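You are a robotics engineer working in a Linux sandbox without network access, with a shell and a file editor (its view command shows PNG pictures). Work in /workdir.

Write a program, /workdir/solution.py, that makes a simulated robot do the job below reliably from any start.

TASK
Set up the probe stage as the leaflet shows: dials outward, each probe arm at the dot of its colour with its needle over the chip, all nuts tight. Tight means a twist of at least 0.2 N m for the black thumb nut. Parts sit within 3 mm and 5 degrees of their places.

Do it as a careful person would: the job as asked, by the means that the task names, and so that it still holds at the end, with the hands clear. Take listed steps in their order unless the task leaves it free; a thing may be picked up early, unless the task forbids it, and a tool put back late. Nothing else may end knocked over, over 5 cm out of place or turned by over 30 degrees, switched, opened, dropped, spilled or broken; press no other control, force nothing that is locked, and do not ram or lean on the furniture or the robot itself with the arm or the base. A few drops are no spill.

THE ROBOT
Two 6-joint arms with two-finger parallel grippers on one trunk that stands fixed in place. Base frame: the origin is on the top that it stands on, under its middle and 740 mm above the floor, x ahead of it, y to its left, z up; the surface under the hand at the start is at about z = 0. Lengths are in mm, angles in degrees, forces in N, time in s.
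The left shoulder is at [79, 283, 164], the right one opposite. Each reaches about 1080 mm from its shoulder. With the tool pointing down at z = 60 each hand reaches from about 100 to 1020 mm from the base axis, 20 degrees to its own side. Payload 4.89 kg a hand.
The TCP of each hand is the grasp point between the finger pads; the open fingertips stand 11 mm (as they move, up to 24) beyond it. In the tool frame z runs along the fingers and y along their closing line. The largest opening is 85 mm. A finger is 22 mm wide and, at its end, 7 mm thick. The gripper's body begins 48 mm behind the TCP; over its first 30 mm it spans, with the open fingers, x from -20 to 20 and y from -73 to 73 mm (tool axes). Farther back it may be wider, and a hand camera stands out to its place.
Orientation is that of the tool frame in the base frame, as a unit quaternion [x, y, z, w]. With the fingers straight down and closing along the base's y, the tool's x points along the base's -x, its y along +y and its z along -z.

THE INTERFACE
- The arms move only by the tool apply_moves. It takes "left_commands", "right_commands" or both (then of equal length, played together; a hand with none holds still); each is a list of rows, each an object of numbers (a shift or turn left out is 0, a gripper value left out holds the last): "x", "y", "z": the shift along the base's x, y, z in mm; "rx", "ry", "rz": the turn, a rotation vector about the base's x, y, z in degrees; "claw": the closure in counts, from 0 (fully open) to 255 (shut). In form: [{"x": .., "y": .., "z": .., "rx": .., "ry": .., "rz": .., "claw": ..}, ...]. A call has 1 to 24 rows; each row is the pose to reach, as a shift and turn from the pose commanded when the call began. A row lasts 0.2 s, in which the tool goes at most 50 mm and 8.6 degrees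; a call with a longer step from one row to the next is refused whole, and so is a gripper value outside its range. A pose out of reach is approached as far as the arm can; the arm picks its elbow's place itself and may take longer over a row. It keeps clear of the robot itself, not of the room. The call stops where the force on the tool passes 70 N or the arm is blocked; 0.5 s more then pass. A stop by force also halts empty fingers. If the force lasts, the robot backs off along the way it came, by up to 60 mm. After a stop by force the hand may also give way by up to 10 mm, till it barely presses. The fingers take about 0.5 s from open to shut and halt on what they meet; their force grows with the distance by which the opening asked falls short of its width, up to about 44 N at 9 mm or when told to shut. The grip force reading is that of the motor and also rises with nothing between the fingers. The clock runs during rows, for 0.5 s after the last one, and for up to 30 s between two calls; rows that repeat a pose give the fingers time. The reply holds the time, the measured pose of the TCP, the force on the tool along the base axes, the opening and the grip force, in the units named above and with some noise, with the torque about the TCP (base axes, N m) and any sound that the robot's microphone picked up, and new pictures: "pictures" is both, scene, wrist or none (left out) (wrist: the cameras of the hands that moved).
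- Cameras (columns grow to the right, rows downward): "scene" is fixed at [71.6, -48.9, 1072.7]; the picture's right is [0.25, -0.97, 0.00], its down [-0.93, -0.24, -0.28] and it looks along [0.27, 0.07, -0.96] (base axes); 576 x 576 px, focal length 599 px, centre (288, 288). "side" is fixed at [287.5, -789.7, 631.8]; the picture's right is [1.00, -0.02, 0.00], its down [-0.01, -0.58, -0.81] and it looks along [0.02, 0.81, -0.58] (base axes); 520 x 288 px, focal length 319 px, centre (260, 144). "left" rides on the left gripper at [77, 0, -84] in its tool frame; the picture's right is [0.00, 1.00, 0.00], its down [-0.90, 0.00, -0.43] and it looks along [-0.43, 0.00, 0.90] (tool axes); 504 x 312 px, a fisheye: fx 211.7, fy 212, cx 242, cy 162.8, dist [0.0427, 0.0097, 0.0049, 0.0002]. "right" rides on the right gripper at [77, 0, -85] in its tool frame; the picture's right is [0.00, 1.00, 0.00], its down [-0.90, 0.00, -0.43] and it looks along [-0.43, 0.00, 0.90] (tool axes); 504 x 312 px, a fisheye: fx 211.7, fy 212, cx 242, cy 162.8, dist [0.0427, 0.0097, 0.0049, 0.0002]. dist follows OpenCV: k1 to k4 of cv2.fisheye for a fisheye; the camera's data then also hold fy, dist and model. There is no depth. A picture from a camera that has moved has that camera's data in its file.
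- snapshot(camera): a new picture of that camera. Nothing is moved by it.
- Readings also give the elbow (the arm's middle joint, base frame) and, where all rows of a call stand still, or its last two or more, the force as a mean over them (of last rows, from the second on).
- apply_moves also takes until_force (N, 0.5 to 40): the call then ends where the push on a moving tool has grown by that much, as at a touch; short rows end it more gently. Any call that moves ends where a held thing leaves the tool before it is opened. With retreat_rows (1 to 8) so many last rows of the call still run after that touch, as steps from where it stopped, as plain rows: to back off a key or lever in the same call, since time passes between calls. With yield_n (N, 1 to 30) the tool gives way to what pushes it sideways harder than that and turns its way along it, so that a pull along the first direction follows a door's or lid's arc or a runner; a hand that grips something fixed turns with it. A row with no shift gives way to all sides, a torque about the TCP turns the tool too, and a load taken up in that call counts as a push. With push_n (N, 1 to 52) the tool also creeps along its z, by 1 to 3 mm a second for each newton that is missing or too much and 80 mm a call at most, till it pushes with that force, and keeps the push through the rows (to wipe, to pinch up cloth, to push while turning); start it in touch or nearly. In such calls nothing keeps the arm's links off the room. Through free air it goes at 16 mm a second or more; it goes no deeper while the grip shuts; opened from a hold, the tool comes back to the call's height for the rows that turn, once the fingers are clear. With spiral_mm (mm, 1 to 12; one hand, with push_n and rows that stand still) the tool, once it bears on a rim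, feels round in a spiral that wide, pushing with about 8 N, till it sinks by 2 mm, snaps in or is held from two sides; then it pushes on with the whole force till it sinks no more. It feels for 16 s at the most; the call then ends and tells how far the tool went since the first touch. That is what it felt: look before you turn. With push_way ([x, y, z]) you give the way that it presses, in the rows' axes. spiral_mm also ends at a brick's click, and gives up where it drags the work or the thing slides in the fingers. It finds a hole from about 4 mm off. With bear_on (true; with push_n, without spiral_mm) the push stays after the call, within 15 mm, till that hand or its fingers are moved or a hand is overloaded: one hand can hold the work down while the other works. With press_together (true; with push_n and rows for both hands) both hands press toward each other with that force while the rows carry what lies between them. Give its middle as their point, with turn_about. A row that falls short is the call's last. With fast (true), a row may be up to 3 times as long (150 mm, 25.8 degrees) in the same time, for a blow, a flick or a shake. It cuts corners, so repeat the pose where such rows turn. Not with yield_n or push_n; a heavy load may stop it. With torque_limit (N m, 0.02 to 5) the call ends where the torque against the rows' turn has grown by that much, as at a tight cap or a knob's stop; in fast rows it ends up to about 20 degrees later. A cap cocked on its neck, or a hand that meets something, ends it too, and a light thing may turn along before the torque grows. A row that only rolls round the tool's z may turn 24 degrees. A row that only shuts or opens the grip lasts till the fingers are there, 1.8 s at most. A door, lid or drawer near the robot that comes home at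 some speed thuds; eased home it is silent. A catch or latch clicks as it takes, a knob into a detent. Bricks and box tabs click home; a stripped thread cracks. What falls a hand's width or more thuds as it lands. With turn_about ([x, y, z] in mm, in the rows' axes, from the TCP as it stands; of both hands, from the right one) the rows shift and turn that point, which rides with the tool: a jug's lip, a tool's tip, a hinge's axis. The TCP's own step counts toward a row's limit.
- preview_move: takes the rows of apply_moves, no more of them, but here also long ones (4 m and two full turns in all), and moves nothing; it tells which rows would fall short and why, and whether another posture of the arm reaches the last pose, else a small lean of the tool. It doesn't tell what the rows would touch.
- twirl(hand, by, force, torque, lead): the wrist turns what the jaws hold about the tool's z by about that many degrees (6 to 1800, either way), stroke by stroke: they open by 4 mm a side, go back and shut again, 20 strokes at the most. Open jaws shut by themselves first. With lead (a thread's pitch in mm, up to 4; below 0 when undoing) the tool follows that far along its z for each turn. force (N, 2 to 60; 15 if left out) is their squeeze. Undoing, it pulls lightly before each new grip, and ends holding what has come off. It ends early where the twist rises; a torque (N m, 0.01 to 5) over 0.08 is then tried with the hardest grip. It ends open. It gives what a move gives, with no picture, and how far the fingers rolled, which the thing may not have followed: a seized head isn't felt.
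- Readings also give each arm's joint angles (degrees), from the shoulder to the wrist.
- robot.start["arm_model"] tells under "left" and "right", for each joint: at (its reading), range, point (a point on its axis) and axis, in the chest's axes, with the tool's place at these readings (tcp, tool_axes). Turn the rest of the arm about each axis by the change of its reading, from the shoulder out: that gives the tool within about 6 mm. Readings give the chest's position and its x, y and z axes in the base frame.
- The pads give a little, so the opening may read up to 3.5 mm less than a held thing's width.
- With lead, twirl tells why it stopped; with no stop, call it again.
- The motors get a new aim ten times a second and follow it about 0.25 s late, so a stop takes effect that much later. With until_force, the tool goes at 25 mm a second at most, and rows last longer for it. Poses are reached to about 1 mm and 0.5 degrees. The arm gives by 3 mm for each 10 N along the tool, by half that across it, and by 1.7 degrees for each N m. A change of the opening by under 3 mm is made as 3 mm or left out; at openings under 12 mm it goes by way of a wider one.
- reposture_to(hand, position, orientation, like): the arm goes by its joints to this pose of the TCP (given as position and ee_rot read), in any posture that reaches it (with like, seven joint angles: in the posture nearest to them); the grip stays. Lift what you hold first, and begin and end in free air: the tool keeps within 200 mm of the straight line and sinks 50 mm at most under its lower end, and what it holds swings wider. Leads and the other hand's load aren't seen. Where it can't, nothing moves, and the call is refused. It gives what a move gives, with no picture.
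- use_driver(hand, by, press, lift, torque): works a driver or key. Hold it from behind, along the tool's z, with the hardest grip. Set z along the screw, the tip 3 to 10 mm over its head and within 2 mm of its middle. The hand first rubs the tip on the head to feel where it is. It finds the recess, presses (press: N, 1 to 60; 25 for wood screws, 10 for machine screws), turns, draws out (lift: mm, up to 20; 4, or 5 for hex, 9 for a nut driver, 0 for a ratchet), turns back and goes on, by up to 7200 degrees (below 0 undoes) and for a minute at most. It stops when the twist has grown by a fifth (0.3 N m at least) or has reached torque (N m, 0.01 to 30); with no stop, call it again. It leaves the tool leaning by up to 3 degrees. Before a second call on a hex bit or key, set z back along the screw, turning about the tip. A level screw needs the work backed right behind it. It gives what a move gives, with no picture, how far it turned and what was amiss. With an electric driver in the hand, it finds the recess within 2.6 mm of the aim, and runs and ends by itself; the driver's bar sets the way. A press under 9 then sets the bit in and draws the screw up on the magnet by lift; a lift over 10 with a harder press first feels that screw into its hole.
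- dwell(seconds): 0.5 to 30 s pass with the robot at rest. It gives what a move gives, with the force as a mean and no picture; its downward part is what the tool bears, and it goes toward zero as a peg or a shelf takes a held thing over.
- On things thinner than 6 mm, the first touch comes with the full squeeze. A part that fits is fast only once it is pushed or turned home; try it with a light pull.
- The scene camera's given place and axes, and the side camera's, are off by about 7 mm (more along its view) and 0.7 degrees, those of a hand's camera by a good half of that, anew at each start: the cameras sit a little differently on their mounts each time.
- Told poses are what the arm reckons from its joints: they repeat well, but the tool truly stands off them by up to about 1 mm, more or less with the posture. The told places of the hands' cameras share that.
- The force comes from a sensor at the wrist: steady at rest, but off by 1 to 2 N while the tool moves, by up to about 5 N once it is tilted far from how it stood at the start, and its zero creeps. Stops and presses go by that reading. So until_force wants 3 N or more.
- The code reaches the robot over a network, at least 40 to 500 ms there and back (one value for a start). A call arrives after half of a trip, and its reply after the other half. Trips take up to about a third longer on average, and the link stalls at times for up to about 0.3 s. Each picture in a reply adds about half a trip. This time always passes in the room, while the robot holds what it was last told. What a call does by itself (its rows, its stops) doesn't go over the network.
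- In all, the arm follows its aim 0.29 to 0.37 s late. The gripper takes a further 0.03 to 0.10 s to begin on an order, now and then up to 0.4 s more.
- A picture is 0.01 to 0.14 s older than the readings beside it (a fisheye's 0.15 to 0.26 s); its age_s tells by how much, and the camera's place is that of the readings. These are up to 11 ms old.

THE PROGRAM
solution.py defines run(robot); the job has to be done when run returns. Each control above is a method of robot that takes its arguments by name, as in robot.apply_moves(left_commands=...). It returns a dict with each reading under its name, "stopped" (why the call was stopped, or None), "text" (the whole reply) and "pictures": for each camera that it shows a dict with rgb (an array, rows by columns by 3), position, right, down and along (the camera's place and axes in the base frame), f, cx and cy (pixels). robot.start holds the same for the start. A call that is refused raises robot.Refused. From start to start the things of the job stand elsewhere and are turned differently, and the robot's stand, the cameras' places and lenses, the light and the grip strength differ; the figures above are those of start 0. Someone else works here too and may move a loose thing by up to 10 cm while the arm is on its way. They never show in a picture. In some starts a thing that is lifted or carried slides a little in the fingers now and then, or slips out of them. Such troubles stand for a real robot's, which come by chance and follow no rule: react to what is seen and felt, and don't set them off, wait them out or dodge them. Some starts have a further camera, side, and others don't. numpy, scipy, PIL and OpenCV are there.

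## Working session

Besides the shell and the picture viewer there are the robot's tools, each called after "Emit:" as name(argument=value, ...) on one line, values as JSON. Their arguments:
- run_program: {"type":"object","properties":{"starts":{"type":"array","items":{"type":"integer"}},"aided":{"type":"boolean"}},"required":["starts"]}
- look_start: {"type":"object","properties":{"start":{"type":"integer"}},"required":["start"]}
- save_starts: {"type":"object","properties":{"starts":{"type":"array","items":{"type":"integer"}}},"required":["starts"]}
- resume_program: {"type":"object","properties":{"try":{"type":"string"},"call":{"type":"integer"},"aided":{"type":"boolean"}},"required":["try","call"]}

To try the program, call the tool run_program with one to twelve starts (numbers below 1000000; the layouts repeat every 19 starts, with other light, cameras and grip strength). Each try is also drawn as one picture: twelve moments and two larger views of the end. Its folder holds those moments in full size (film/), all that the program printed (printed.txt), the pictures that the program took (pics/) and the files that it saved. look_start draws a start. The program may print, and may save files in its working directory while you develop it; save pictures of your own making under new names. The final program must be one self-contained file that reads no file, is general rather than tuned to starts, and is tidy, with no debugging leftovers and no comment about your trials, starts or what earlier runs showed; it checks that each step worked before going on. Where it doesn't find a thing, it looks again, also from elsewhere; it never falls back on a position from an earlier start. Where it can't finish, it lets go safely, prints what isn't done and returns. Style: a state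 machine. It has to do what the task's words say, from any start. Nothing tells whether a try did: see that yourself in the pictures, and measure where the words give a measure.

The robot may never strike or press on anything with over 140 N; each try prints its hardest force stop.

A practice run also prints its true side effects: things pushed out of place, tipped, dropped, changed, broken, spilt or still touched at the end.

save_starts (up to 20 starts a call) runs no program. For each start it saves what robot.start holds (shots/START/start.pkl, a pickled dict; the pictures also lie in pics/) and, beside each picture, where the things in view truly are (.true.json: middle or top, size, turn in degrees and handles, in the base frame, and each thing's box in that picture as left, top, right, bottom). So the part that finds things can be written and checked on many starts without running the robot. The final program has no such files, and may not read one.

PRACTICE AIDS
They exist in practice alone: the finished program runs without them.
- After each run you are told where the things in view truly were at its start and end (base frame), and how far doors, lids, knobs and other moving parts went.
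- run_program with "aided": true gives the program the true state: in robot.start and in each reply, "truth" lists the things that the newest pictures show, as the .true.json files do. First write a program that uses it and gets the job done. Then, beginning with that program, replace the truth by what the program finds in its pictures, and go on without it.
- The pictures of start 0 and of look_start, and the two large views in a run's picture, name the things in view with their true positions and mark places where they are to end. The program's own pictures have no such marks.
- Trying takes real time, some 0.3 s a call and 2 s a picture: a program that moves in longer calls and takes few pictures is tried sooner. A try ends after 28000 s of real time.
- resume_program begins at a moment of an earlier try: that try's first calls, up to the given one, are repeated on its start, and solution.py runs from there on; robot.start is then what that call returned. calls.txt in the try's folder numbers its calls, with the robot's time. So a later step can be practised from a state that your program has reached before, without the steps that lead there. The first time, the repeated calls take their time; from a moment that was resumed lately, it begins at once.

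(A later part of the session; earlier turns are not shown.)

```bash
cd /workdir; cat dev/src/40_picture.py dev/src/44_stage.py dev/src/46_search.py
```

```text
# --------------------------------------------------------------------------------------
# Pictures, and fitting the edges of a model to them
# --------------------------------------------------------------------------------------

class Picture:
    """A hand camera's picture with its place, the hand's pose and the hand's own outline."""

    FIELD = 1.08

    def __init__(self, data, tool, opening, mount, spheres):
        u, _, vt = np.linalg.svd(np.column_stack([data["right"], data["down"], data["along"]]))
        self.told = pose(data["position"], u @ vt)
        self.eye = nudged(self.told, mount)
        self.tool, self.spheres = tool, spheres
        self.hand = (pads(opening) + linkage(opening)).at(tool)
        self.focal = np.array([data["f"], data["fy"]], float)
        self.centre = np.array([data["cx"], data["cy"]], float)
        self.distortion = np.array(data["dist"], float)
        self.image = cv2.GaussianBlur(np.asarray(data["rgb"], np.float32), (0, 0), 0.6)
        self.size = np.array(self.image.shape[1::-1])

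    def bend(self, theta):
        k, t = self.distortion, theta * theta
        return theta * (1 + t * (k[0] + t * (k[1] + t * (k[2] + t * k[3]))))

    def pixels(self, local):
        """Pixels of points that are given in the camera's frame."""
        r = np.hypot(local[..., 0], local[..., 1]) + 1e-9
        scale = self.bend(np.arctan2(r, local[..., 2])) / r
        return local[..., :2] * scale[..., None] * self.focal + self.centre

    def project(self, points):
        return self.pixels(apply(inverse(self.eye), points))

    def rays(self, pixels):
        flat = (np.asarray(pixels, float) - self.centre) / self.focal
        r = np.linalg.norm(flat, axis=-1, keepdims=True) + 1e-9
        table = np.linspace(0, 1.5, 300)
        theta = np.interp(r, self.bend(table), table)
        return np.concatenate([flat / r * np.sin(theta), np.cos(theta)], axis=-1) @ self.eye[:3, :3].T

    def on_level(self, pixels, height):
        """Where the rays of these pixels meet a level plane."""
        rays = self.rays(pixels)
        return self.eye[:3, 3] + rays * (height - self.eye[2, 3]) / np.minimum(rays[..., 2:], -0.05)

    def inside(self, pixels, margin=4):
        return (np.all((pixels > margin) & (pixels < self.size - 1 - margin), axis=-1)
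                & (np.linalg.norm((pixels - self.centre) / self.focal, axis=-1) < self.FIELD))

    def shows(self, points, solids=MAST, margin=12):
        """Tells for each point whether it is in the picture with none of the robot before it."""
        eye = self.eye[:3, 3]
        return (self.inside(self.project(points), margin) & ~(self.hand + solids).hide(points, eye)
                & (sphere_depths(self.spheres, eye, unit(points - eye)) > np.linalg.norm(points - eye, axis=1)))

    def sample(self, pixels, layer=None):
        layer = self.image if layer is None else layer
        flat = pixels.reshape(-1, 2).astype(np.float32)
        rows = np.concatenate([flat, np.zeros((-len(flat) % 1024, 2), np.float32)]).reshape(-1, 1024, 2)
        values = cv2.remap(layer, rows, None, cv2.INTER_LINEAR, borderMode=cv2.BORDER_REPLICATE)
        return values.reshape(-1, *layer.shape[2:])[:len(flat)].reshape(pixels.shape[:-1] + layer.shape[2:])


class Edges:
    """What one picture shows of a model's edges: for each piece, the line that it was found on."""

    STEP = 0.5

    def __init__(self, picture, model, T, reach, others):
        eye = picture.eye[:3, 3]
        points, tangents, darker = model.outline(apply(inverse(T), eye))
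        world = apply(T, points)
        pixels = picture.project(world)
        along = picture.project(world + tangents @ T[:3, :3].T) - pixels
        seen = picture.inside(pixels) & (np.linalg.norm(along, axis=1) > 0.4)
        seen[seen] = ~(picture.hand.grown(0.8) + others).hide(world[seen], eye)
        self.picture, self.points = picture, points[seen]
        pixels, along, darker = pixels[seen], along[seen], darker[seen]
        self.normals = unit(along[:, ::-1] * [1, -1])
        self.lines, self.weights, self.found = np.zeros((3, len(pixels)))
        if not len(pixels):
            return
        sign = np.sign(((picture.project(world[seen] + darker @ T[:3, :3].T) - pixels) * self.normals).sum(axis=1))
        sign[~darker.any(axis=1)] = 0
        offsets = np.arange(-reach - 1, reach + 1.01, self.STEP)
        grid = (pixels[:, None, None] + np.array([-0.67, 0, 0.67])[:, None, None] * along[:, None, None]
                + offsets[:, None] * self.normals[:, None, None])
        profile = picture.sample(grid).mean(axis=1)
        slope = profile[:, 2:] - profile[:, :-2]
        strength = np.sqrt((slope ** 2).mean(axis=2)) * (slope.sum(axis=2) * sign[:, None] <= 0)
        middle = strength[:, 1:-1]
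        peaks = middle * ((middle >= strength[:, :-2]) & (middle > strength[:, 2:]))
        best = (np.sqrt(peaks) * np.exp(-0.5 * (offsets[2:-2] / reach) ** 2)).argmax(axis=1)
        row = np.arange(len(best))
        low, top, high = strength[row, best], peaks[row, best], strength[row, best + 2]
        self.found = offsets[best + 2] + self.STEP * np.clip(
            0.5 * (low - high) / np.minimum(low - 2 * top + high, -1e-6), -0.5, 0.5)
        self.lines = (pixels * self.normals).sum(axis=1) + self.found
        faint = 2.5 + 0.025 * profile.mean(axis=(1, 2))
        self.weights = top ** 3 / (top ** 3 + faint ** 3)

    def misses(self, relative):
        """Distances in pixels from the found lines, for the model's pose in the camera's frame."""
        return (self.picture.pixels(apply(relative, self.points)) * self.normals).sum(axis=1) - self.lines


def fit_edges(pictures, model, poses, spreads, reaches, others=Solids()):
    """Finds the parameters that put the model's edges on those of the pictures.

    poses(x, picture) gives the camera's and the model's pose; x starts at zero and is drawn
    there as if it had the standard deviations in spreads. Returns x and the share of the
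    visible edges that the pictures confirm.
    """
    x, scale = np.zeros(len(spreads)), np.asarray(spreads, float)

    def misses(at):
        pairs = (poses(at, e.picture) for e in edges)
        return np.concatenate([e.misses(inverse(eye) @ T) for e, (eye, T) in zip(edges, pairs)])

    for reach in reaches:
        edges = []
        for picture in pictures:
            picture.eye, T = poses(x, picture)
            edges.append(Edges(picture, model, T, reach, others))
        weights = np.concatenate([e.weights for e in edges])
        if len(weights) < 8:
            return x, 0.0
        miss = misses(x)
        slopes = np.column_stack([(misses(x + 0.01 * d) - miss) / 0.01 for d in np.eye(len(x))])
        step, noise = np.zeros(len(x)), max(0.35, reach / 4)
        for width in (2.0, 1.4, 1.0, 1.0):
            w = weights / (1 + ((miss + slopes @ step) / (width * noise * 1.5)) ** 2) ** 2 / (2 * noise) ** 2
            step = np.linalg.solve(slopes.T @ (slopes * w[:, None]) + np.diag(scale ** -2),
                                   -slopes.T @ (w * miss) - x / scale ** 2)
        x = x + step
    return x, float(np.mean(weights * np.exp(-0.5 * (misses(x) / 0.6) ** 2)))


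def fit_pose(pictures, model, T, spreads, reaches=(4, 3, 2, 1.5, 1.5), others=Solids()):
    """Refines a model's pose; the spreads are along and about its own axes."""
    x, support = fit_edges(pictures, model, lambda x, p: (p.eye, nudged(T, x)), spreads, reaches, others)
    return nudged(T, x), support


# --------------------------------------------------------------------------------------
# Finding the stage, and the cameras' places on their mounts
# --------------------------------------------------------------------------------------

def level_grid(x0, x1, y0, y1, z, spacing):
    xs, ys = np.meshgrid(np.arange(x0, x1, spacing), np.arange(y0, y1, spacing))
    return np.stack([xs, ys, np.full(xs.shape, z)], axis=-1)


def yellowness(rgb):
    return np.log((rgb[..., :2].min(axis=-1) + 8) / (rgb[..., 2] + 8))


def find_stage(picture):
    """Looks for a dark rectangle of the plate's size with a yellow label at its front."""
    spacing = 3.0
    grid = level_grid(90, 560, -450, 450, PLATE_TOP, spacing)
    shown = picture.shows(grid.reshape(-1, 3), margin=4).reshape(grid.shape[:2])
    rgb = picture.sample(picture.project(grid))
    brightness, grey = rgb.mean(axis=2), np.abs(np.log((rgb[..., 0] + 8) / (rgb[..., 1] + 8))) < 0.2
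    best, best_support = None, 0.3
    for share in (0.7, 0.6, 0.5):
        dark = shown & grey & (brightness < share * np.percentile(brightness[shown], 80))
        dark = ndimage.binary_fill_holes(ndimage.binary_closing(dark, iterations=1))
        dark = cv2.morphologyEx(dark.astype(np.uint8), cv2.MORPH_OPEN, np.ones((13, 13)))
        for contour in cv2.findContours(dark, cv2.RETR_EXTERNAL, cv2.CHAIN_APPROX_SIMPLE)[0]:
            centre, size, yaw = cv2.minAreaRect(contour)
            if np.abs(np.sort(size) * spacing - [190, 260]).max() > 35:
                continue
            yaw += 90 * (size[0] > size[1])
            guesses = [pose((*(grid[0, 0, :2] + np.multiply(centre, spacing)), 0), turn(Z, yaw + half))
                       for half in (0, 180)]
            label = level_grid(-92, -72, -20, 20, PLATE_TOP, 2.0)
            guess = max(guesses, key=lambda T: yellowness(picture.sample(picture.project(apply(T, label)))).mean())
            T, support = fit_pose([picture], STAGE, guess, (10, 10, 10, 1, 1, 5), (8, 6, 4, 3, 2, 1.5))
            if support > best_support:
                best, best_support = pose((*T[:2, 3], 0), turn(Z, heading(T[:, 0]))), support
    return best


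def calibrate(pictures, stage):
    """The camera's offset on its mount and the stage's pose, from pictures of the stage."""
    def poses(x, picture):
        return nudged(picture.told, x[:6]), nudged(stage, [x[6], x[7], 0, 0, 0, x[8]])

    x, support = fit_edges(pictures, STAGE, poses, (5, 5, 8, 1, 1, 1, 8, 8, 3), (12, 9, 7, 5, 4, 3, 2, 1.5, 1.5))
    return x[:6], poses(x, pictures[0])[1], support


def dot_colours(pictures, stage):
    """The colour of the dot at each station."""
    hues = np.zeros((len(STATIONS), 3))
    for (i, direction), picture in itertools.product(enumerate(STATIONS), pictures):
        dot = apply(stage @ pose(R=turn(Z, direction)), circle((DOT_RADIUS, 0, PLATE_TOP), 3, 8))
        rgb = np.log(picture.sample(picture.project(dot[picture.shows(dot, STAGE.core)])) + 8)
        hues[i] += (rgb - rgb.mean(axis=1, keepdims=True)).sum(axis=0)
    ideal = unit([(2, -1, -1), (-1, 0, 1), (1, 1, -2), (-1, 1.5, -0.5)])
    return max(itertools.permutations(COLOUR_NAMES), key=lambda order: (unit(hues) * ideal[list(order)]).sum())


# --------------------------------------------------------------------------------------
# Finding the parts: colour evidence leads to rough poses, and the edges make them exact
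# --------------------------------------------------------------------------------------

def ramp(value, no, yes):
    return np.clip((value - no) / (yes - no), 0, 1)


class Ground:
    """The height of whatever the parts can lie on."""

    CORNER, SPACING, SHAPE = np.array([-200.0, -800.0]), 2.0, (800, 480)

    def __init__(self, solids):
        self.heights = np.zeros(self.SHAPE, np.float32)
        for T, half, is_round in zip(solids.frames, solids.halves, solids.rounds):
            section = circle(np.zeros(3), 1, 16) if is_round else np.array(rectangle(-1, 1, -1, 1, 0))
            corners = apply(T, np.vstack([section + Z, section - Z]) * half)
            hull = cv2.convexHull(self.cells(corners).astype(np.int32))
            layer = cv2.fillConvexPoly(np.zeros_like(self.heights), hull, float(corners[:, 2].max()))
            self.heights = np.maximum(self.heights, layer)

    def cells(self, points):
        return np.clip(np.rint((points[..., :2] - self.CORNER) / self.SPACING), 0, np.array(self.SHAPE[::-1]) - 1)

    def under(self, points):
        cells = self.cells(points).astype(int)
        return self.heights[cells[..., 1], cells[..., 0]]


class View:
    """A picture with, for each pixel, how well it fits each colour and how far the eye is free."""

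    COARSE = 3

    def __init__(self, picture, stage):
        self.picture, self.eye = picture, picture.eye[:3, 3]
        width, height = picture.size
        pixels = level_grid(0, width, 0, height, 0, self.COARSE)[..., :2] + (self.COARSE - 1) / 2
        rays = picture.rays(pixels).reshape(-1, 3)
        plate, board = (solids.at(stage).depths(self.eye, rays) for solids in (PLATE, BOARD))
        robot = np.minimum((picture.hand.grown(1.5) + MAST).depths(self.eye, rays),
                           sphere_depths(picture.spheres, self.eye, rays))
        robot[~picture.inside(pixels, 1).ravel()] = 0
        self.free = np.minimum(robot, np.minimum(plate, board) + 8).reshape(pixels.shape[:2])
        on_plate, on_board = (cv2.resize(mask.reshape(pixels.shape[:2]).astype(np.uint8), (width, height),
                                         interpolation=cv2.INTER_NEAREST) > 0
                              for mask in (plate < robot, board < np.minimum(plate, robot)))
        self.layers = self.colour_layers(picture.image, on_plate, on_board)

    @staticmethod
    def colour_layers(image, on_plate, on_board):
        """Scores from -1 to 1; the board's pink serves as the white balance."""
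        logs = np.log(cv2.GaussianBlur(image, (0, 0), 0.5) + 6)
        red, blue, light = logs[..., 0] - logs[..., 1], logs[..., 2] - logs[..., 1], image.max(axis=2)
        reference = on_board & (light > 90) & (light < 245)
        if reference.sum() > 2000:
            red = red - np.clip(np.median(red[reference]) - 0.11, -0.08, 0.08)
            blue = blue - np.clip(np.median(blue[reference]) - 0.01, -0.08, 0.08)
        around = cv2.blur(cv2.morphologyEx(light, cv2.MORPH_CLOSE, np.ones((61, 61))), (15, 15))
        black = np.maximum(ramp(light / (around + 1), 0.7, 0.42), ramp(light, 65, 40))
        pale = ramp(red, 0.075, 0.025) * ramp(red, -0.3, -0.17) * ramp(np.abs(blue - 0.05), 0.3, 0.15)
        if on_plate.sum() > 500:
            plate = np.median(light[on_plate])
            black = np.where(on_plate, np.minimum(black, ramp(light / plate, 1.0, 0.6)), black)
            pale = np.where(on_plate, pale * ramp(light / plate, 1.0, 1.5), pale)
        layers = {RED: ramp(red, 0.35, 0.7) * ramp(blue, -0.7, -0.4),
                  BLUE: ramp(blue, 0.27, 0.5),
                  YELLOW: ramp(blue, -0.15, -0.45) * ramp(red, -0.35, -0.15) * ramp(red, 0.8, 0.5),
                  GREEN: ramp(red, -0.25, -0.5) * ramp(blue, -0.1, -0.3)}
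        vivid = np.max(list(layers.values()), axis=0)
        layers[BLACK] = black * (1 - vivid * ramp(light, 35, 70))
        layers[PALE] = pale * (1 - ramp(light / (around + 1), 0.55, 0.35)) * ramp(light, 45, 75)
        return np.stack([2 * layers[colour] - 1 for colour in sorted(layers)], axis=-1).astype(np.float16)

    def evidence(self, points, colours):
        """For each point its colour's score there, and whether it can be seen."""
        local = (points - self.eye.astype(np.float32)) @ self.picture.eye[:3, :3].astype(np.float32)
        pixels = np.clip(np.rint(self.picture.pixels(local)), 0, self.picture.size - 1).astype(int)
        column, row = pixels[..., 0], pixels[..., 1]
        seen = np.linalg.norm(local, axis=-1) < self.free[row // self.COARSE, column // self.COARSE]
        return self.layers[row, column, colours] * seen, seen

    def weight(self, point):
        return min(1.0, 170 / np.linalg.norm(self.eye - point)) ** 1.5


def best_views(views, point, count=4):
    """The nearest views that show a place, from directions that differ."""
    patch = np.vstack([circle(point, 12, 4), point])
    rest = [(v.weight(point) * v.evidence(patch, PALE)[1].mean() ** 2, v) for v in views]
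    chosen = []
    while len(chosen) < count and rest:
        merit, view = max(rest, key=lambda item: item[0])
        if merit < 0.08:
            break
        chosen.append(view)
        rest = [(m * (0.5 if angle(v.eye - point, view.eye - point) < 20 else 1), v) for m, v in rest if v is not view]
    return chosen


def likeness(kind, views, places, turns):
    """For many poses of a part's centre: the colour evidence, and its share of what could be seen."""
    points, normals, colours, weights = kind.skin
    evidence, seen = np.zeros((2, len(places)))
    for view in views:
        sight = (np.einsum("ni,nij->nj", view.eye - places, turns) @ kind.SIGHTS.T).argmax(axis=1)
        world = places[:, None].astype(np.float32) + points[sight] @ turns.transpose(0, 2, 1).astype(np.float32)
        score, visible = view.evidence(world, colours[sight])
        mirroring = (colours[sight] == PALE) & (np.einsum("nmj,nj->nm", normals[sight], turns[:, 2]) < 0.5)
        weight = view.weight(places[0]) * weights[sight]
        evidence += weight * (score * ~mirroring).mean(axis=1)
        seen += weight * (visible & ~mirroring).mean(axis=1)
    return evidence / sum(v.weight(places[0]) for v in views), evidence / (seen + 1e-3)


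def resting_turn(up):
    """A rotation that puts this axis of a part upward."""
    return np.eye(3) if up[2] > 0.5 else turn(X, 180) if up[2] < -0.5 else turn(np.cross(up, Z), 90)


def rough_poses(kind, views, ground, point, radius):
    """Evolves poses on the ground round a place; returns the best of the kinds of pose that differ."""
    random = np.random.default_rng(0)
    count = int(np.clip(radius ** 2 * 3, 1000, 4000))
    grid = spread(count, 3)
    places = point + np.insert(radius * (2 * grid[:, :2] - 1), 2, 0, axis=1)
    ways = np.array([resting_turn(up) for up in kind.ups])[np.maximum(np.arange(count) % (len(kind.ups) + 2) - 2, 0)]
    leans = random.normal(0, 22, (count, 3)) * [1, 1, 0] * (random.random((count, 1)) < 0.3)
    turns = Rotation.from_rotvec(leans, degrees=True) * Rotation.from_rotvec(2 * np.pi * grid[:, 2:] * Z)
    turns, lifts = turns.as_matrix() @ ways, np.zeros(count)
    for step in (1.0, 0.8, 0.6, 0.45, 0.3, 0.2, 0.15, 0.0):
        feet = (kind.feet - kind.centre) @ turns.transpose(0, 2, 1)
        places[:, 2] = (ground.under(places[:, None] + feet) - feet[..., 2]).max(axis=1) + lifts
        off_level = np.degrees(np.arccos(np.clip((turns[:, 2] @ kind.ups.T).max(axis=1), -1, 1)))
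        scores = likeness(kind, views, places, turns)[0] - 0.001 * np.minimum(off_level, 25) - 0.004 * np.abs(lifts)
        axes = turns[:, :, 2:] if kind.is_round else turns
        leaders, left = [], scores.copy()
        while len(leaders) < (10 if step > 0.5 else 6) and left.max() > -9:
            leaders.append(left.argmax())
            alike = np.einsum("nij,ij->nj", axes, axes[leaders[-1]]).min(axis=1) > 0.8
            left[alike & (np.linalg.norm(places - places[leaders[-1]], axis=1) < 14)] = -9
        if step == 0:
            return [(scores[i], pose(places[i] - turns[i] @ kind.centre, turns[i])) for i in leaders]
        parents = np.tile(leaders, 45)
        size = step * random.random((len(parents), 1)) * (np.arange(len(parents)) >= len(leaders))[:, None]
        tilting, lifting = random.random((2, len(parents), 1)) < [[[0.5]], [[0.15]]]
        spins = random.normal(0, 1, (len(parents), 3)) * size * (22 * Z + (28 if kind.is_round else 14) * tilting * (X + Y))
        places = places[parents] + random.normal(0, 7, (len(parents), 3)) * size
        turns = Rotation.from_rotvec(spins, degrees=True).as_matrix() @ turns[parents]
        lifts = np.clip(lifts[parents] + (random.normal(0, 12, size.shape) * size * lifting)[:, 0], -8, 35)


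class Sighting:
    """A part's pose with the shares of its edges and of its colours that the views confirm."""

    def __init__(self, kind, views, T, support):
        self.kind, self.pose, self.support = kind, T, support
        self.evidence, self.share = (float(v[0]) for v in likeness(kind, views, self.centre[None], T[None, :3, :3]))
        self.quality = self.support + 0.5 * self.share

    @property
    def centre(self):
        return apply(self.pose, self.kind.centre)

    @property
    def solids(self):
        return self.kind.solids.at(self.pose)


def sharpen(kind, views, T, spreads, others, reaches=(4, 3, 2, 1.5, 1.5)):
    """Fits a part's edges; the spreads are along and about the base frame's axes, at the part's centre."""
    middle = pose(apply(T, kind.centre))
    relative = inverse(middle) @ T
    x, support = fit_edges([v.picture for v in views], kind, lambda x, p: (p.eye, nudged(middle, x) @ relative),
                           spreads, reaches, others.near(middle[:3, 3], 120))
    return Sighting(kind, views, nudged(middle, x) @ relative, support)


def level_off(sighting, views, ground, others):
    """Lays a part flat where that fits the pictures about as well."""
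    kind, T = sighting.kind, sighting.pose
    ups = kind.ups @ T[:3, :3].T
    if kind.is_round:
        ups[-1] = unit(Z - T[2, 2] * T[:3, 2])
    up = ups[ups[:, 2].argmax()]
    if angle(up, Z) > 9:
        return sighting
    R = turn(np.cross(up, Z), angle(up, Z)) @ T[:3, :3]
    T = pose(sighting.centre - R @ kind.centre, R)
    flat = sharpen(kind, views, T, (2, 2, 2, 0.1, 0.1, 4), others, (2, 1.5, 1.5))
    return flat if flat.support > sighting.support - 0.04 else sighting


def find_part(kind, views, ground, others, point, radius):
    """The best sighting of this kind of part round a place, or None."""
    views = best_views(views, point)
    if not views:
        return None
    guesses = rough_poses(kind, views, ground, point, radius)
    if guesses[0][0] < 0.03:
        return None
    sightings = []
    for score, T in guesses[:4]:
        if score > 0.6 * guesses[0][0]:
            twins = [T]
            if kind is CARRIER:
                twins.append(T @ pose(R=turn(Z, 45)))
            elif kind in PROBE_ARMS.values():
                twins.append(T @ pose((0, 0, 12), turn(X, 180)))
            sightings += [sharpen(kind, views, twin, (3, 3, 3, 8, 8, 10), others) for twin in twins]
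    return level_off(max(sightings, key=lambda s: s.quality), views, ground, others)


def likely_places(colour, height, views, ground, area, count):
    """The places where the views agree most on a colour at some height above the ground."""
    grid = level_grid(*area, 0, 4.0)
    grid[..., 2] = np.minimum(ground.under(grid), PLATE_TOP) + height
    total, weights = np.zeros((2, *grid.shape[:2]))
    for view in views:
        score, seen = view.evidence(grid.astype(np.float32), colour)
        rays = view.eye - grid
        weight = (rays[..., 2] / np.linalg.norm(rays, axis=2)) ** 2 * np.minimum(1, 200 / np.linalg.norm(rays, axis=2)) ** 2
        total += weight * (score + seen)
        weights += 2 * weight * seen
    agreement = cv2.GaussianBlur(total / (weights + 0.02), (0, 0), 1.3)
    peaks = (agreement == ndimage.maximum_filter(agreement, 9)) & (agreement > 0.25)
    return grid[peaks][np.argsort(-agreement[peaks])][:count]
```

```bash
cd /workdir; cat dev/src/50_motion.py dev/collect.py
```

```text
# --------------------------------------------------------------------------------------
# Moving the arms
# --------------------------------------------------------------------------------------

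class Setback(Exception):
    """A step that did not work out and that may be tried anew."""


def claw_for(opening):
    return int(round(np.clip(255 * (1 - opening / FULL_OPENING), 0, 255)))


def steps(A, B, length=45.0, degrees=8.0):
    """Poses along the straight way from A to B, without A."""
    d = difference(A, B)
    count = max(1, math.ceil(np.linalg.norm(d[:3]) / length), math.ceil(np.linalg.norm(d[3:]) / degrees))
    return [between(A, B, (i + 1) / count) for i in range(count)]


def lean_and_yaw(T):
    """Splits an orientation into a yaw with the fingers down and a lean that follows it."""
    lean = unit(np.cross(-Z, T[:3, 2])) * angle(-Z, T[:3, 2])
    return lean, heading(turn_by(-lean) @ -T[:3, 0])


def sphere_gap(a, b):
    """The smallest gap between two sets of spheres (x, y, z, radius)."""
    distances = np.linalg.norm(a[:, None, :3] - b[None, :, :3], axis=2)
    return float((distances - a[:, 3:] - b[:, 3]).min())


class Posture:
    """An arm's joint angles at a tool pose, and spheres that enclose it."""

    COUNTS = (2, 5, 4, 10, 4, 11, 4, 4, 4)
    TRUNK, FOREARM = sum(COUNTS[:4]), sum(COUNTS[:6])
    HAND = np.array([[0, 0, -112, 42], [0, 30, -66, 30], [0, -30, -66, 30], [0, 0, -25, 32], [0, 0, 8, 20],
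                     [80, 0, -99, 35], [50, 0, -122, 22]], float)

    def __init__(self, T, joints, links):
        self.joints = joints
        self.links = np.vstack([np.column_stack([np.linspace(a, b, count), np.full(count, radius)])
                                for (a, b, radius), count in zip(links, self.COUNTS)])
        self.hand = np.column_stack([apply(T, self.HAND[:, :3]), self.HAND[:, 3]])
        self.spheres = np.vstack([self.links, self.hand])


class Arm:
    """One arm with its gripper and camera."""

    SELF_GAP, ROOM_GAP = 12.0, 14.0
    MOST_BEND = 158.0
    PARK_FACINGS = (25, 55, 85, 115, 145, 0)

    def __init__(self, cell, hand):
        self.cell, self.hand = cell, hand
        start = cell.readings
        self.linkage = Linkage(hand, start["arm_model"][hand], np.array(start["chest position"], float))
        self.mount = np.zeros(6)
        self.parks = [self.park_pose(SIDE[hand] * facing) for facing in self.PARK_FACINGS]

    @property
    def other(self):
        return self.cell.arms[OTHER[self.hand]]

    @property
    def pose(self):
        return pose(self.reading("position"), Rotation.from_quat(self.reading("ee_rot")).as_matrix())

    @property
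    def opening(self):
        return float(self.reading("opening"))

    def reading(self, name):
        return self.cell.readings[f"{self.hand}_{name}"]

    def park_pose(self, facing):
        place = self.linkage.base * [1, 1, 0] + turn(Z, facing) @ [370, self.linkage.offsets[2], 330]
        return tool_pose(place, facing)

    def posture(self, T):
        solved = self.linkage.solve(T)
        return solved and Posture(T, *solved)

    def fits(self, T, other=None, margin=3.0):
        """The posture at a tool pose if that is in reach and clear of the robot and the room."""
        posture = self.posture(T)
        if (not posture or not self.linkage.within_range(posture.joints, margin)
                or posture.joints[2] > self.MOST_BEND or not 25 < posture.joints[4] < 155):
            return None
        far_end, moving = posture.spheres[Posture.FOREARM:], posture.links[sum(Posture.COUNTS[:3]):]
        if (sphere_gap(far_end, posture.links[:Posture.TRUNK]) < self.SELF_GAP
                or sphere_gap(posture.hand, posture.links[Posture.TRUNK:Posture.FOREARM - 3]) < 0
                or (self.cell.room.distance(moving[:, :3]) - moving[:, 3]).min() < self.ROOM_GAP
                or (other is not None and sphere_gap(posture.spheres, other.spheres) < self.SELF_GAP)):
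            return None
        return posture

    def sweeps(self, A, B):
        """Ways from A to B, straight and round the arm's base, with each way of turning the wrist."""
        base = self.linkage.base * [1, 1, 0]
        (lean_a, yaw_a), (lean_b, yaw_b) = lean_and_yaw(A), lean_and_yaw(B)
        a, b = A[:3, 3] - base, B[:3, 3] - base
        swing = wrap(heading(b) - SIDE[self.hand] * 20) - wrap(heading(a) - SIDE[self.hand] * 20)
        spins = wrap(yaw_b - yaw_a) + np.array([0, 360, -360])
        for curved, spin in itertools.product((False, True), sorted(spins, key=abs)):
            length = np.linalg.norm(b - a) * (1 + 0.6 * curved * abs(swing) / 180)
            count = max(1, math.ceil(length / 45), math.ceil(math.hypot(spin, *(lean_b - lean_a)) / 8))
            way = []
            for share in np.arange(1, count + 1) / count:
                place = a + share * (b - a)
                if curved:
                    place = turn(Z, share * swing) @ (a + share * (turn(Z, -swing) @ b - a))
                R = turn_by(lean_a + share * (lean_b - lean_a)) @ turn(Z, yaw_a + share * spin) @ FINGERS_DOWN
                way.append(pose(base + place, R))
            yield way

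    def is_free(self, way, start, other, points):
        """Tells whether the arm can follow these poses while the given points of the hand stay clear."""
        last = self.posture(start)
        for T in way:
            posture = self.fits(T, other, margin=1.0)
            if not posture or (last and np.abs(posture.joints - last.joints).max() > 45):
                return False
            if points is not None and self.cell.skyline.near(T[:3, 3], 230).distance(apply(T, points)).min() < 6:
                return False
            last = posture
        return True

    def route(self, goal, other, load=None, start=None):
        """A way up, across and down to the goal, or None."""
        start = self.pose if start is None else start
        points = np.vstack([TRAVEL_POINTS] + ([] if load is None else [load]))
        lowest = max(start[2, 3], goal[2, 3])
        levels = [None, lowest] + [level for level in (150, 210, 280, 360, 440) if level > lowest + 10]
        for level in levels:
            A, B = (T if level is None else shifted(T, (level - T[2, 3]) * Z) for T in (start, goal))
            rise = steps(start, A) if A[2, 3] > start[2, 3] + 0.5 else []
            sink = steps(B, goal) if B[2, 3] > goal[2, 3] + 0.5 else []
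            if not (self.is_free(rise, start, other, None) and self.is_free(sink, B, other, None)):
                continue
            for way in self.sweeps(A, B):
                if self.is_free(way, A, other, points):
                    return rise + way + sink
        return None

    def rows(self, way, opening=None):
        start, rows = self.pose, []
        for T in way:
            values = np.r_[T[:3, 3] - start[:3, 3], turn_vector(T[:3, :3] @ start[:3, :3].T)]
            rows.append(dict(zip(("x", "y", "z", "rx", "ry", "rz"), values.tolist())))
            if opening is not None:
                rows[-1]["claw"] = claw_for(opening)
        return {f"{self.hand}_commands": rows}

    def allows(self, way):
        """Asks the robot whether it would follow these poses."""
        picked = sorted(set(np.linspace(0, len(way) - 1, 24).round().astype(int)))
        try:
            return "fall short" not in self.cell.robot.preview_move(**self.rows([way[i] for i in picked]))["text"]
        except self.cell.robot.Refused:
            return False

    def follow(self, way, opening=None, **options):
        """Runs through the poses; returns why the arm was stopped, or None."""
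        while way:
            way = steps(self.pose, way[0], 48.0, 8.4) + way[1:]
            count = 24 if len(way) > 48 or len(way) <= 24 else (len(way) + 1) // 2
            stopped = self.cell.call("apply_moves", **self.rows(way[:count], opening), **options)
            if stopped:
                return stopped
            if np.linalg.norm(self.pose[:3, 3] - way[:count][-1][:3, 3]) > 12:
                return "the hand fell short of its aim"
            way = way[count:]
        return None

    def settle(self, goal):
        """Takes out what is left between the hand and its goal."""
        for _ in range(2):
            left = difference(self.pose, goal)
            if np.linalg.norm(left[:3]) < 0.4 and np.linalg.norm(left[3:]) < 0.4:
                return
            if self.follow([goal]):
                return

    def set_opening(self, opening):
        return self.cell.call("apply_moves", **{f"{self.hand}_commands": [{"claw": claw_for(opening)}]})

    def travel(self, goal, load=None, opening=None, then=()):
        """Goes to a pose through free air; the other arm makes room for it and for the poses to come."""
        way = self.clear_way(goal, load, then)
        if way is None:
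            raise Setback(f"no free way for the {self.hand} hand")
        stopped = self.follow(way + way[-1:], opening)
        if stopped:
            raise Setback(stopped)

    def clear_way(self, goal, load, then):
        other = self.other
        for retreat in (False, True):
            if retreat and not self.withdraw(load):
                return None
            for place in [other.pose] + sorted(other.parks, key=lambda T: np.linalg.norm(T - other.pose)):
                there = other.posture(place)
                if not all(self.fits(T, there, margin=1.0) for T in (goal, *then)):
                    continue
                way = self.route(goal, there, load)
                if way is None:
                    continue
                if np.linalg.norm(place - other.pose) > 5:
                    aside = other.route(place, self.posture(self.pose))
                    if aside is None or not other.allows(aside) or other.follow(aside):
                        continue
                if self.allows(way + list(then)):
                    return way
        return None

    def withdraw(self, load=None):
        """Goes to the nearest parking place that it can get to."""
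        for place in sorted(self.parks, key=lambda T: np.linalg.norm(T - self.pose)):
            way = self.route(place, self.other.posture(self.other.pose), load)
            if way and self.allows(way):
                return not self.follow(way)
        return False

    def blinds(self, posture):
        """The spheres of both arms that may stand before this arm's camera."""
        return np.vstack([posture.links[:Posture.FOREARM], self.other.posture(self.other.pose).spheres])

    def picture(self):
        data = self.cell.robot.snapshot(camera=self.hand)["pictures"][self.hand]
        return Picture(data, self.pose, self.opening, self.mount, self.blinds(self.posture(self.pose)))

    def viewpoints(self, target, distance):
        """Tool poses from which the camera sees the target, with what each costs."""
        here = self.pose
        for tilt, yaw in itertools.product((15, 35, 50), range(0, 360, 30)):
            sight = turn(Z, yaw) @ turn(Y, -tilt) @ -Z
            T = tool_pose((0, 0, 0), yaw, tilt - 15)
            T = shifted(T, target - distance * sight - apply(T, LENS))
            posture = self.fits(T, margin=10.0)
            if not posture or self.cell.skyline.near(T[:3, 3], 230).distance(apply(T, TRAVEL_POINTS)).min() < 12:
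                continue
            eye = apply(T, LENS)
            patch = target + np.vstack([circle(np.zeros(3), 20, 4), np.zeros(3)])
            rays = unit(patch - eye)
            own = np.minimum(sphere_depths(posture.links[:Posture.FOREARM], eye, rays), MAST.depths(eye, rays))
            if own.min() < distance - 25:
                continue
            blocked = sphere_depths(self.blinds(posture), eye, rays).min() < distance - 25
            turning = np.abs(posture.joints - self.posture(here).joints).max()
            yield np.linalg.norm(T[:3, 3] - here[:3, 3]) + 3 * turning + 8 * tilt + 250 * blocked, T


TRAVEL_POINTS = (pads(FULL_OPENING) + pads(0.0) + linkage(FULL_OPENING) + CAMERA_CASE).surface(25.0)


import pickle, time
np.set_printoptions(precision=1, suppress=True, linewidth=160)
class Cell:
    def __init__(self, robot):
        self.robot, self.readings = robot, robot.start
        self.arms = {hand: Arm(self, hand) for hand in HANDS}
        self.room = MAST + BACK_WALL + leaflet_space(-420, 420) + box((-400, -1200, -100), (1200, 1200, 40))
        self.skyline = MAST + BACK_WALL + leaflet_space(-420, 420) + box((-400, -1200, -100), (1200, 1200, 85))
        self.shots=[]; self.truth={}
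    def call(self, name, **arguments):
        reply = getattr(self.robot, name)(**arguments)
        self.readings = {**self.readings, **reply}
        if reply['stopped']: print('stopped',reply['stopped'])
        return reply["stopped"]
    def snap(self, arm, tag):
        o=self.robot.snapshot(camera=arm.hand); d=o['pictures'][arm.hand]
        sp=arm.blinds(arm.posture(arm.pose))
        self.shots.append(dict(tag=tag,hand=arm.hand,data=d,tool=arm.pose,opening=arm.opening,spheres=sp,truth=o.get('truth'),clock=self.readings['clock']))
        return Picture(d,arm.pose,arm.opening,arm.mount,sp)
    def look_at(self, target, distance, arm, tag, avoid=()):
        options=[(cost+(0 if a is arm else 500),i,a,T) for a in self.arms.values() for i,(cost,T) in enumerate(a.viewpoints(target,distance))
                 if all(angle(apply(T,LENS)-target,p.eye[:3,3]-target)>22 for p in avoid)]
        for cost,_,a,T in sorted(options,key=lambda o:o[0])[:6]:
            try: a.travel(T, opening=FULL_OPENING)
            except Setback as e:
                continue
            return a,self.snap(a,tag)
        print('no view of',target); return arm,None
LOG=[]
def allows(self, way):
    picked = sorted(set(np.linspace(0, len(way) - 1, 24).round().astype(int)))
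    try: t=self.cell.robot.preview_move(**self.rows([way[i] for i in picked]))["text"]
    except self.cell.robot.Refused as e: t='fall short REFUSED '+str(e)
    LOG.append(dict(hand=self.hand,start=self.pose,other=self.other.pose,way=[way[i] for i in picked],text=t,opening=self.opening))
    return "fall short" not in t
Arm.allows=allows
Arm.PARK_FACINGS=(25,60,100)
def run(robot):
    t0=time.time(); c=Cell(robot)
    L,R=c.arms['left'],c.arms['right']
    for a in (L,R):
        if a.pose[2,3]<335: a.follow(steps(a.pose,shifted(a.pose,(340-a.pose[2,3])*Z)))
    L.travel(tool_pose((290,60,300))); p=c.snap(L,'first')
    tr=c.shots[-1]['truth']; st=[t for t in tr if t['name']=='pink kit board'][0]['centre']; S=pose((st[0]-52,st[1],0))
    c.skyline=MAST+BACK_WALL+leaflet_space(-420,420)+box((-400,-1200,-100),(1200,1200,45))+STAGE.solids.at(S)
    pics=[]; 
    for arm in (L,R):
        f=heading(S[:3,3]-arm.linkage.base)+SIDE[arm.hand]*15
        for d,yaw,z in (((0,0),-100,135),((0,0),0,135),((0,0),100,135),((0,SIDE[arm.hand]*110),60,230)):
            arm.travel(tool_pose(S[:3,3]+[*d,z],f+yaw*SIDE[arm.hand])); pics.append(c.snap(arm,'cal'))
        spots=np.array([(x,S[1,3]+SIDE[arm.hand]*y,15.) for y in (90,230,380) for x in ((450,320,180,40) if y!=230 else (40,180,320,450))])
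        spots=spots[[ (STAGE.solids.at(S)+MAST).distance(s)[0]>10 and all(np.linalg.norm((s-a.linkage.base)[:2])>110 for a in (L,R)) for s in spots]]
        for s in spots:
            for k in range(2):
                good=[p for p in pics if p.shows(s[None],MAST+STAGE.solids.at(S))[0] and np.linalg.norm(p.eye[:3,3]-s)<400 and angle(p.eye[:3,3]-s,Z)<48]
                if len(good)>=2: break
                a,p=c.look_at(s,300,arm,'survey',good)
                if p: pics.append(p)
        print(arm.hand,'pictures',len(pics),c.readings['clock'],time.time()-t0)
    things={}
    for s in c.shots:
        for t in s['truth'] or []:
            if t['size'][0]<100 and not any(u['name']==t['name'] and np.linalg.norm(np.subtract(u['centre'],t['centre']))<12 for u in things.values()): things[len(things)]=t
    rng=np.random.default_rng(int(abs(robot.start['left_position'][0])))
    ts=[t for t in things.values() if t['tilt']>4 or rng.random()<.3]
    print(len(things),'things',len(ts),'close-ups')
    arm=R
    for t in sorted(ts,key=lambda t:t['centre'][1]):
        s=np.array(t['centre'],float)
        top=t['foot_top_z'][1]
        c.skyline=MAST+BACK_WALL+leaflet_space(-420,420)+box((-400,-1200,-100),(1200,1200,42))+STAGE.solids.at(S)
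        done=False
        for a in (arm,arm.other):
            for yaw in sorted([t['yaw'],t['yaw']+180],key=lambda y:abs(wrap(y-lean_and_yaw(a.pose)[1]))):
                hi,lo=tool_pose((s[0],s[1],150),yaw),tool_pose((s[0],s[1],max(top,30)+45),yaw)
                if not (a.fits(hi) and a.fits(lo)) or c.skyline.distance(apply(lo,TRAVEL_POINTS)).min()<3: continue
                try: a.travel(hi,opening=50,then=[lo])
                except Setback as e:
                    continue
                c.snap(a,'hi '+t['name']); a.follow(steps(hi,lo)+[lo]); c.snap(a,'lo '+t['name']); a.follow(steps(lo,hi)); arm=a; done=True; break
            if done: break
        if not done:
            arm,p=c.look_at(s,190,arm,'hi '+t['name'])
            if p: arm,p=c.look_at(s,190,arm,'lo '+t['name'],[p])
    pickle.dump(LOG,open('log.pkl','wb')); pickle.dump(c.shots,open('shots.pkl','wb'))
    print('done',len(c.shots),c.readings['clock'],time.time()-t0)
```

```bash
cd /workdir; cat dev/data.py dev/t12.py dev/mock.py dev/layouts.py dev/mont.py; cat /tmp/m/t.py
```

```text
import pickle,glob,sys,time,os
for f in sorted(glob.glob('dev/src/[01234]*.py')): exec(compile(open(f).read(),f,'exec'))
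np.set_printoptions(precision=2, suppress=True, linewidth=170)
sys.path.insert(0,'dev'); from mont import mont
exec(open('dev/geo.py').read().split('return p\n')[1])
def PIC(s,mount):
    p=Picture(s['data'],s['tool'],s['opening'],mount,s['spheres']); p.tag=s['tag']; p.h=s['hand']; p.truth=s['truth']; p.rgb=s['data']['rgb']; return p
def load(d):
    S=pickle.load(open(d+'/shots.pkl','rb'))
    if not os.path.exists(d+'/cal.pkl'):
        T=find_stage(PIC(S[0],np.zeros(6))); M={}; st={}
        for h in HANDS:
            ps=[PIC(s,np.zeros(6)) for s in S if s['tag']=='cal' and s['hand']==h]
            M[h],st[h],sup=calibrate(ps,T); print(d,h,T[:2,3],M[h],st[h][:2,3],round(heading(st[h][:,0]),2),round(sup,2),dot_colours(ps,st[h]))
        pickle.dump((M,st),open(d+'/cal.pkl','wb'))
    M,st=pickle.load(open(d+'/cal.pkl','rb'))
    return [PIC(s,M[s['hand']]) for s in S],st['left']
RUNS=sorted(os.path.dirname(f) for f in glob.glob('runs/0*/shots.pkl') if int(f[5:8])>=7)
KIND={'brass chuck':CHUCK,'chip carrier':CARRIER,'probe positioner':POSITIONER,'black thumb nut':NUT,**{k.name:k for k in PROBE_ARMS.values()}}
MID={CHUCK:(0,0,8),CARRIER:(0,0,7.5),POSITIONER:(6.5,0,17),NUT:(0,0,7),**{k:(-27,0,4.5) for k in PROBE_ARMS.values()}}
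def versus(s,t):
    T=s.pose; return apply(T,MID[s.kind])-t['centre'], (0 if s.kind in(CHUCK,NUT) else wrap(heading(T[:,0])-t['yaw'],90 if s.kind is CARRIER else 360)), angle(T[:3,2],Z)-t['tilt']
exec(open('dev/data.py').read())
ims=[];lab=[]
for d in RUNS:
    ps,st=load(d); G=Ground((BOARD+STAGE.solids).at(st)); others=STAGE.core.at(st)
    for k,p in enumerate(ps):
        if not p.tag.startswith('lo '): continue
        ts=[t for t in p.truth if t['name']==p.tag[3:]]
        if not ts: continue
        t=min(ts,key=lambda t:np.linalg.norm(p.project(np.array(t['centre']))-[242,130])); kind=KIND[t['name']]
        t0=time.time(); V=[View(q,st) for q in ps[k-1:k+1]]; t1=time.time()
        c=np.array(t['centre'])+(25*turn(Z,t['yaw'])[:,0] if 'arm' in t['name'] else 0)+[5,-6,0]
        s=find_part(kind,V,G,others,c,18)
        if s is None: print(d[9:],t['name'],'none'); continue
        e,y,tl=versus(s,t)
        print(len(ims),d[9:],t['name'][:12],'t',t['tilt'],'err',e.round(1),'%.1f %.1f'%(y,tl),'sup %.2f share %.2f ev %.2f'%(s.support,s.share,s.evidence),'%.2f %.2f'%(t1-t0,time.time()-t1),'<<<<' if np.abs(e).max()>2.2 or abs(y)>3 or abs(tl)>4 else '')
        ims.append(draw(p,kind,s.pose,60,1.7)); lab.append(len(lab))
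mont(ims,9,1,'v/a.png',lab)
import pickle,glob,sys,time
sys.path.insert(0,'dev')
from layouts import layout
class Mock:
    class Refused(Exception): pass
    def __init__(s,k):
        s.k=k; s.start=pickle.load(open(f'shots/{k}/start.pkl','rb')); s.r={k:v for k,v in s.start.items() if k not in('pictures','arm_model')}; s.n=0; s.previews=0
        s.truth=layout(k)
        if not any('board' in t['name'] for t in s.truth): s.truth.append(dict(name='pink kit board',centre=[325,-10,8],size=[760,320,16]))
    def apply_moves(s,**kw):
        for h in HANDS:
            rows=kw.get(h+'_commands')
            if not rows: continue
            assert len(rows)<=24
            prev=np.eye(4)
            for r in rows:
                T=pose([r.get(a,0) for a in 'xyz'],turn_by([r.get(a,0) for a in('rx','ry','rz')])); d=difference(prev,T); prev=T
                assert np.linalg.norm(d[:3])<=50 and np.linalg.norm(d[3:])<=(24 if np.hypot(*d[3:5])<.5 and np.linalg.norm(d[:3])<1 else 8.6),d
                if 'claw' in r: s.r[h+'_opening']=85.2*(1-r['claw']/255)
            s.r[h+'_position']=np.array(s.r[h+'_position'])+T[:3,3]
            s.r[h+'_ee_rot']=Rotation.from_matrix(T[:3,:3]@Rotation.from_quat(s.r[h+'_ee_rot']).as_matrix()).as_quat()
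            s.r['clock']+=.2*len(rows)+.8
        s.n+=1; return dict(s.r)
    def preview_move(s,**kw): s.previews+=1; return dict(text='every row is in reach')
    def snapshot(s,camera):
        T=pose(s.r[camera+'_position'],Rotation.from_quat(s.r[camera+'_ee_rot']).as_matrix()); d=dict(s.start['pictures'][camera])
        d.update(position=apply(T,LENS),right=T[:3,1],down=T[:3,:3]@[-.903,0,-.429],along=T[:3,:3]@[-.429,0,.903])
        return dict(pictures={camera:d},truth=s.truth,stopped=None)
import json,glob,pickle,numpy as np
def layout(k):
    out=[]
    for f in sorted(glob.glob(f'shots/{k}/pics/*.true.json')):
        t=json.load(open(f)); t=t if isinstance(t,list) else t['things']
        for x in t:
            if not any(y['name']==x['name'] and y['centre']==x['centre'] for y in out): out.append(x)
    return out
if __name__=='__main__':
  for k in range(19):
    L=layout(k); s=pickle.load(open(f'shots/{k}/start.pkl','rb'))
    sh={'brass chuck':'CH','chip carrier':'CA','probe positioner':'P','black thumb nut':'N','probe stage leaflet':'LF','pink kit board':'B'}
    print(k,len(L),'L',np.round(s['left_position']),'R',np.round(s['right_position']),' '.join(f"{sh.get(x['name'],x['name'][0])}({x['centre'][0]:.0f},{x['centre'][1]:.0f},{x['centre'][2]:.0f},y{x['yaw']:.0f}{',t%d'%x['tilt'] if x['tilt']>2 else ''})" for x in sorted(L,key=lambda x:sh.get(x['name'],'a'))))
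import cv2, numpy as np, sys
def mont(ims, cols, scale, out, labels=None):
    ims=[cv2.resize(i,None,fx=scale,fy=scale,interpolation=cv2.INTER_CUBIC) for i in ims]
    H=max(i.shape[0] for i in ims); W=max(i.shape[1] for i in ims)
    rows=(len(ims)+cols-1)//cols
    o=np.zeros((rows*H,cols*W,3),np.uint8)
    for k,i in enumerate(ims):
        if i.ndim==2: i=cv2.cvtColor(i,cv2.COLOR_GRAY2BGR)
        i=i.copy()
        if labels: cv2.putText(i,str(labels[k]),(3,13),cv2.FONT_HERSHEY_SIMPLEX,.45,(0,0,255),1)
        o[k//cols*H:k//cols*H+i.shape[0],k%cols*W:k%cols*W+i.shape[1]]=i
    cv2.imwrite(out,o)
if __name__=='__main__':
    out,cols,scale=sys.argv[1],int(sys.argv[2]),float(sys.argv[3])
    mont([cv2.imread(f) for f in sys.argv[4:]],cols,scale,out,[f.split('/')[-1][:-4] for f in sys.argv[4:]])
exec(open('solution.py').read().replace("open('shots.pkl'","open('/tmp/m/shots.pkl'")); exec(open('dev/mock.py').read())
for k in map(int,sys.argv[1:]):
    m=Mock(k); run(m); print(k,m.n,m.previews)
```

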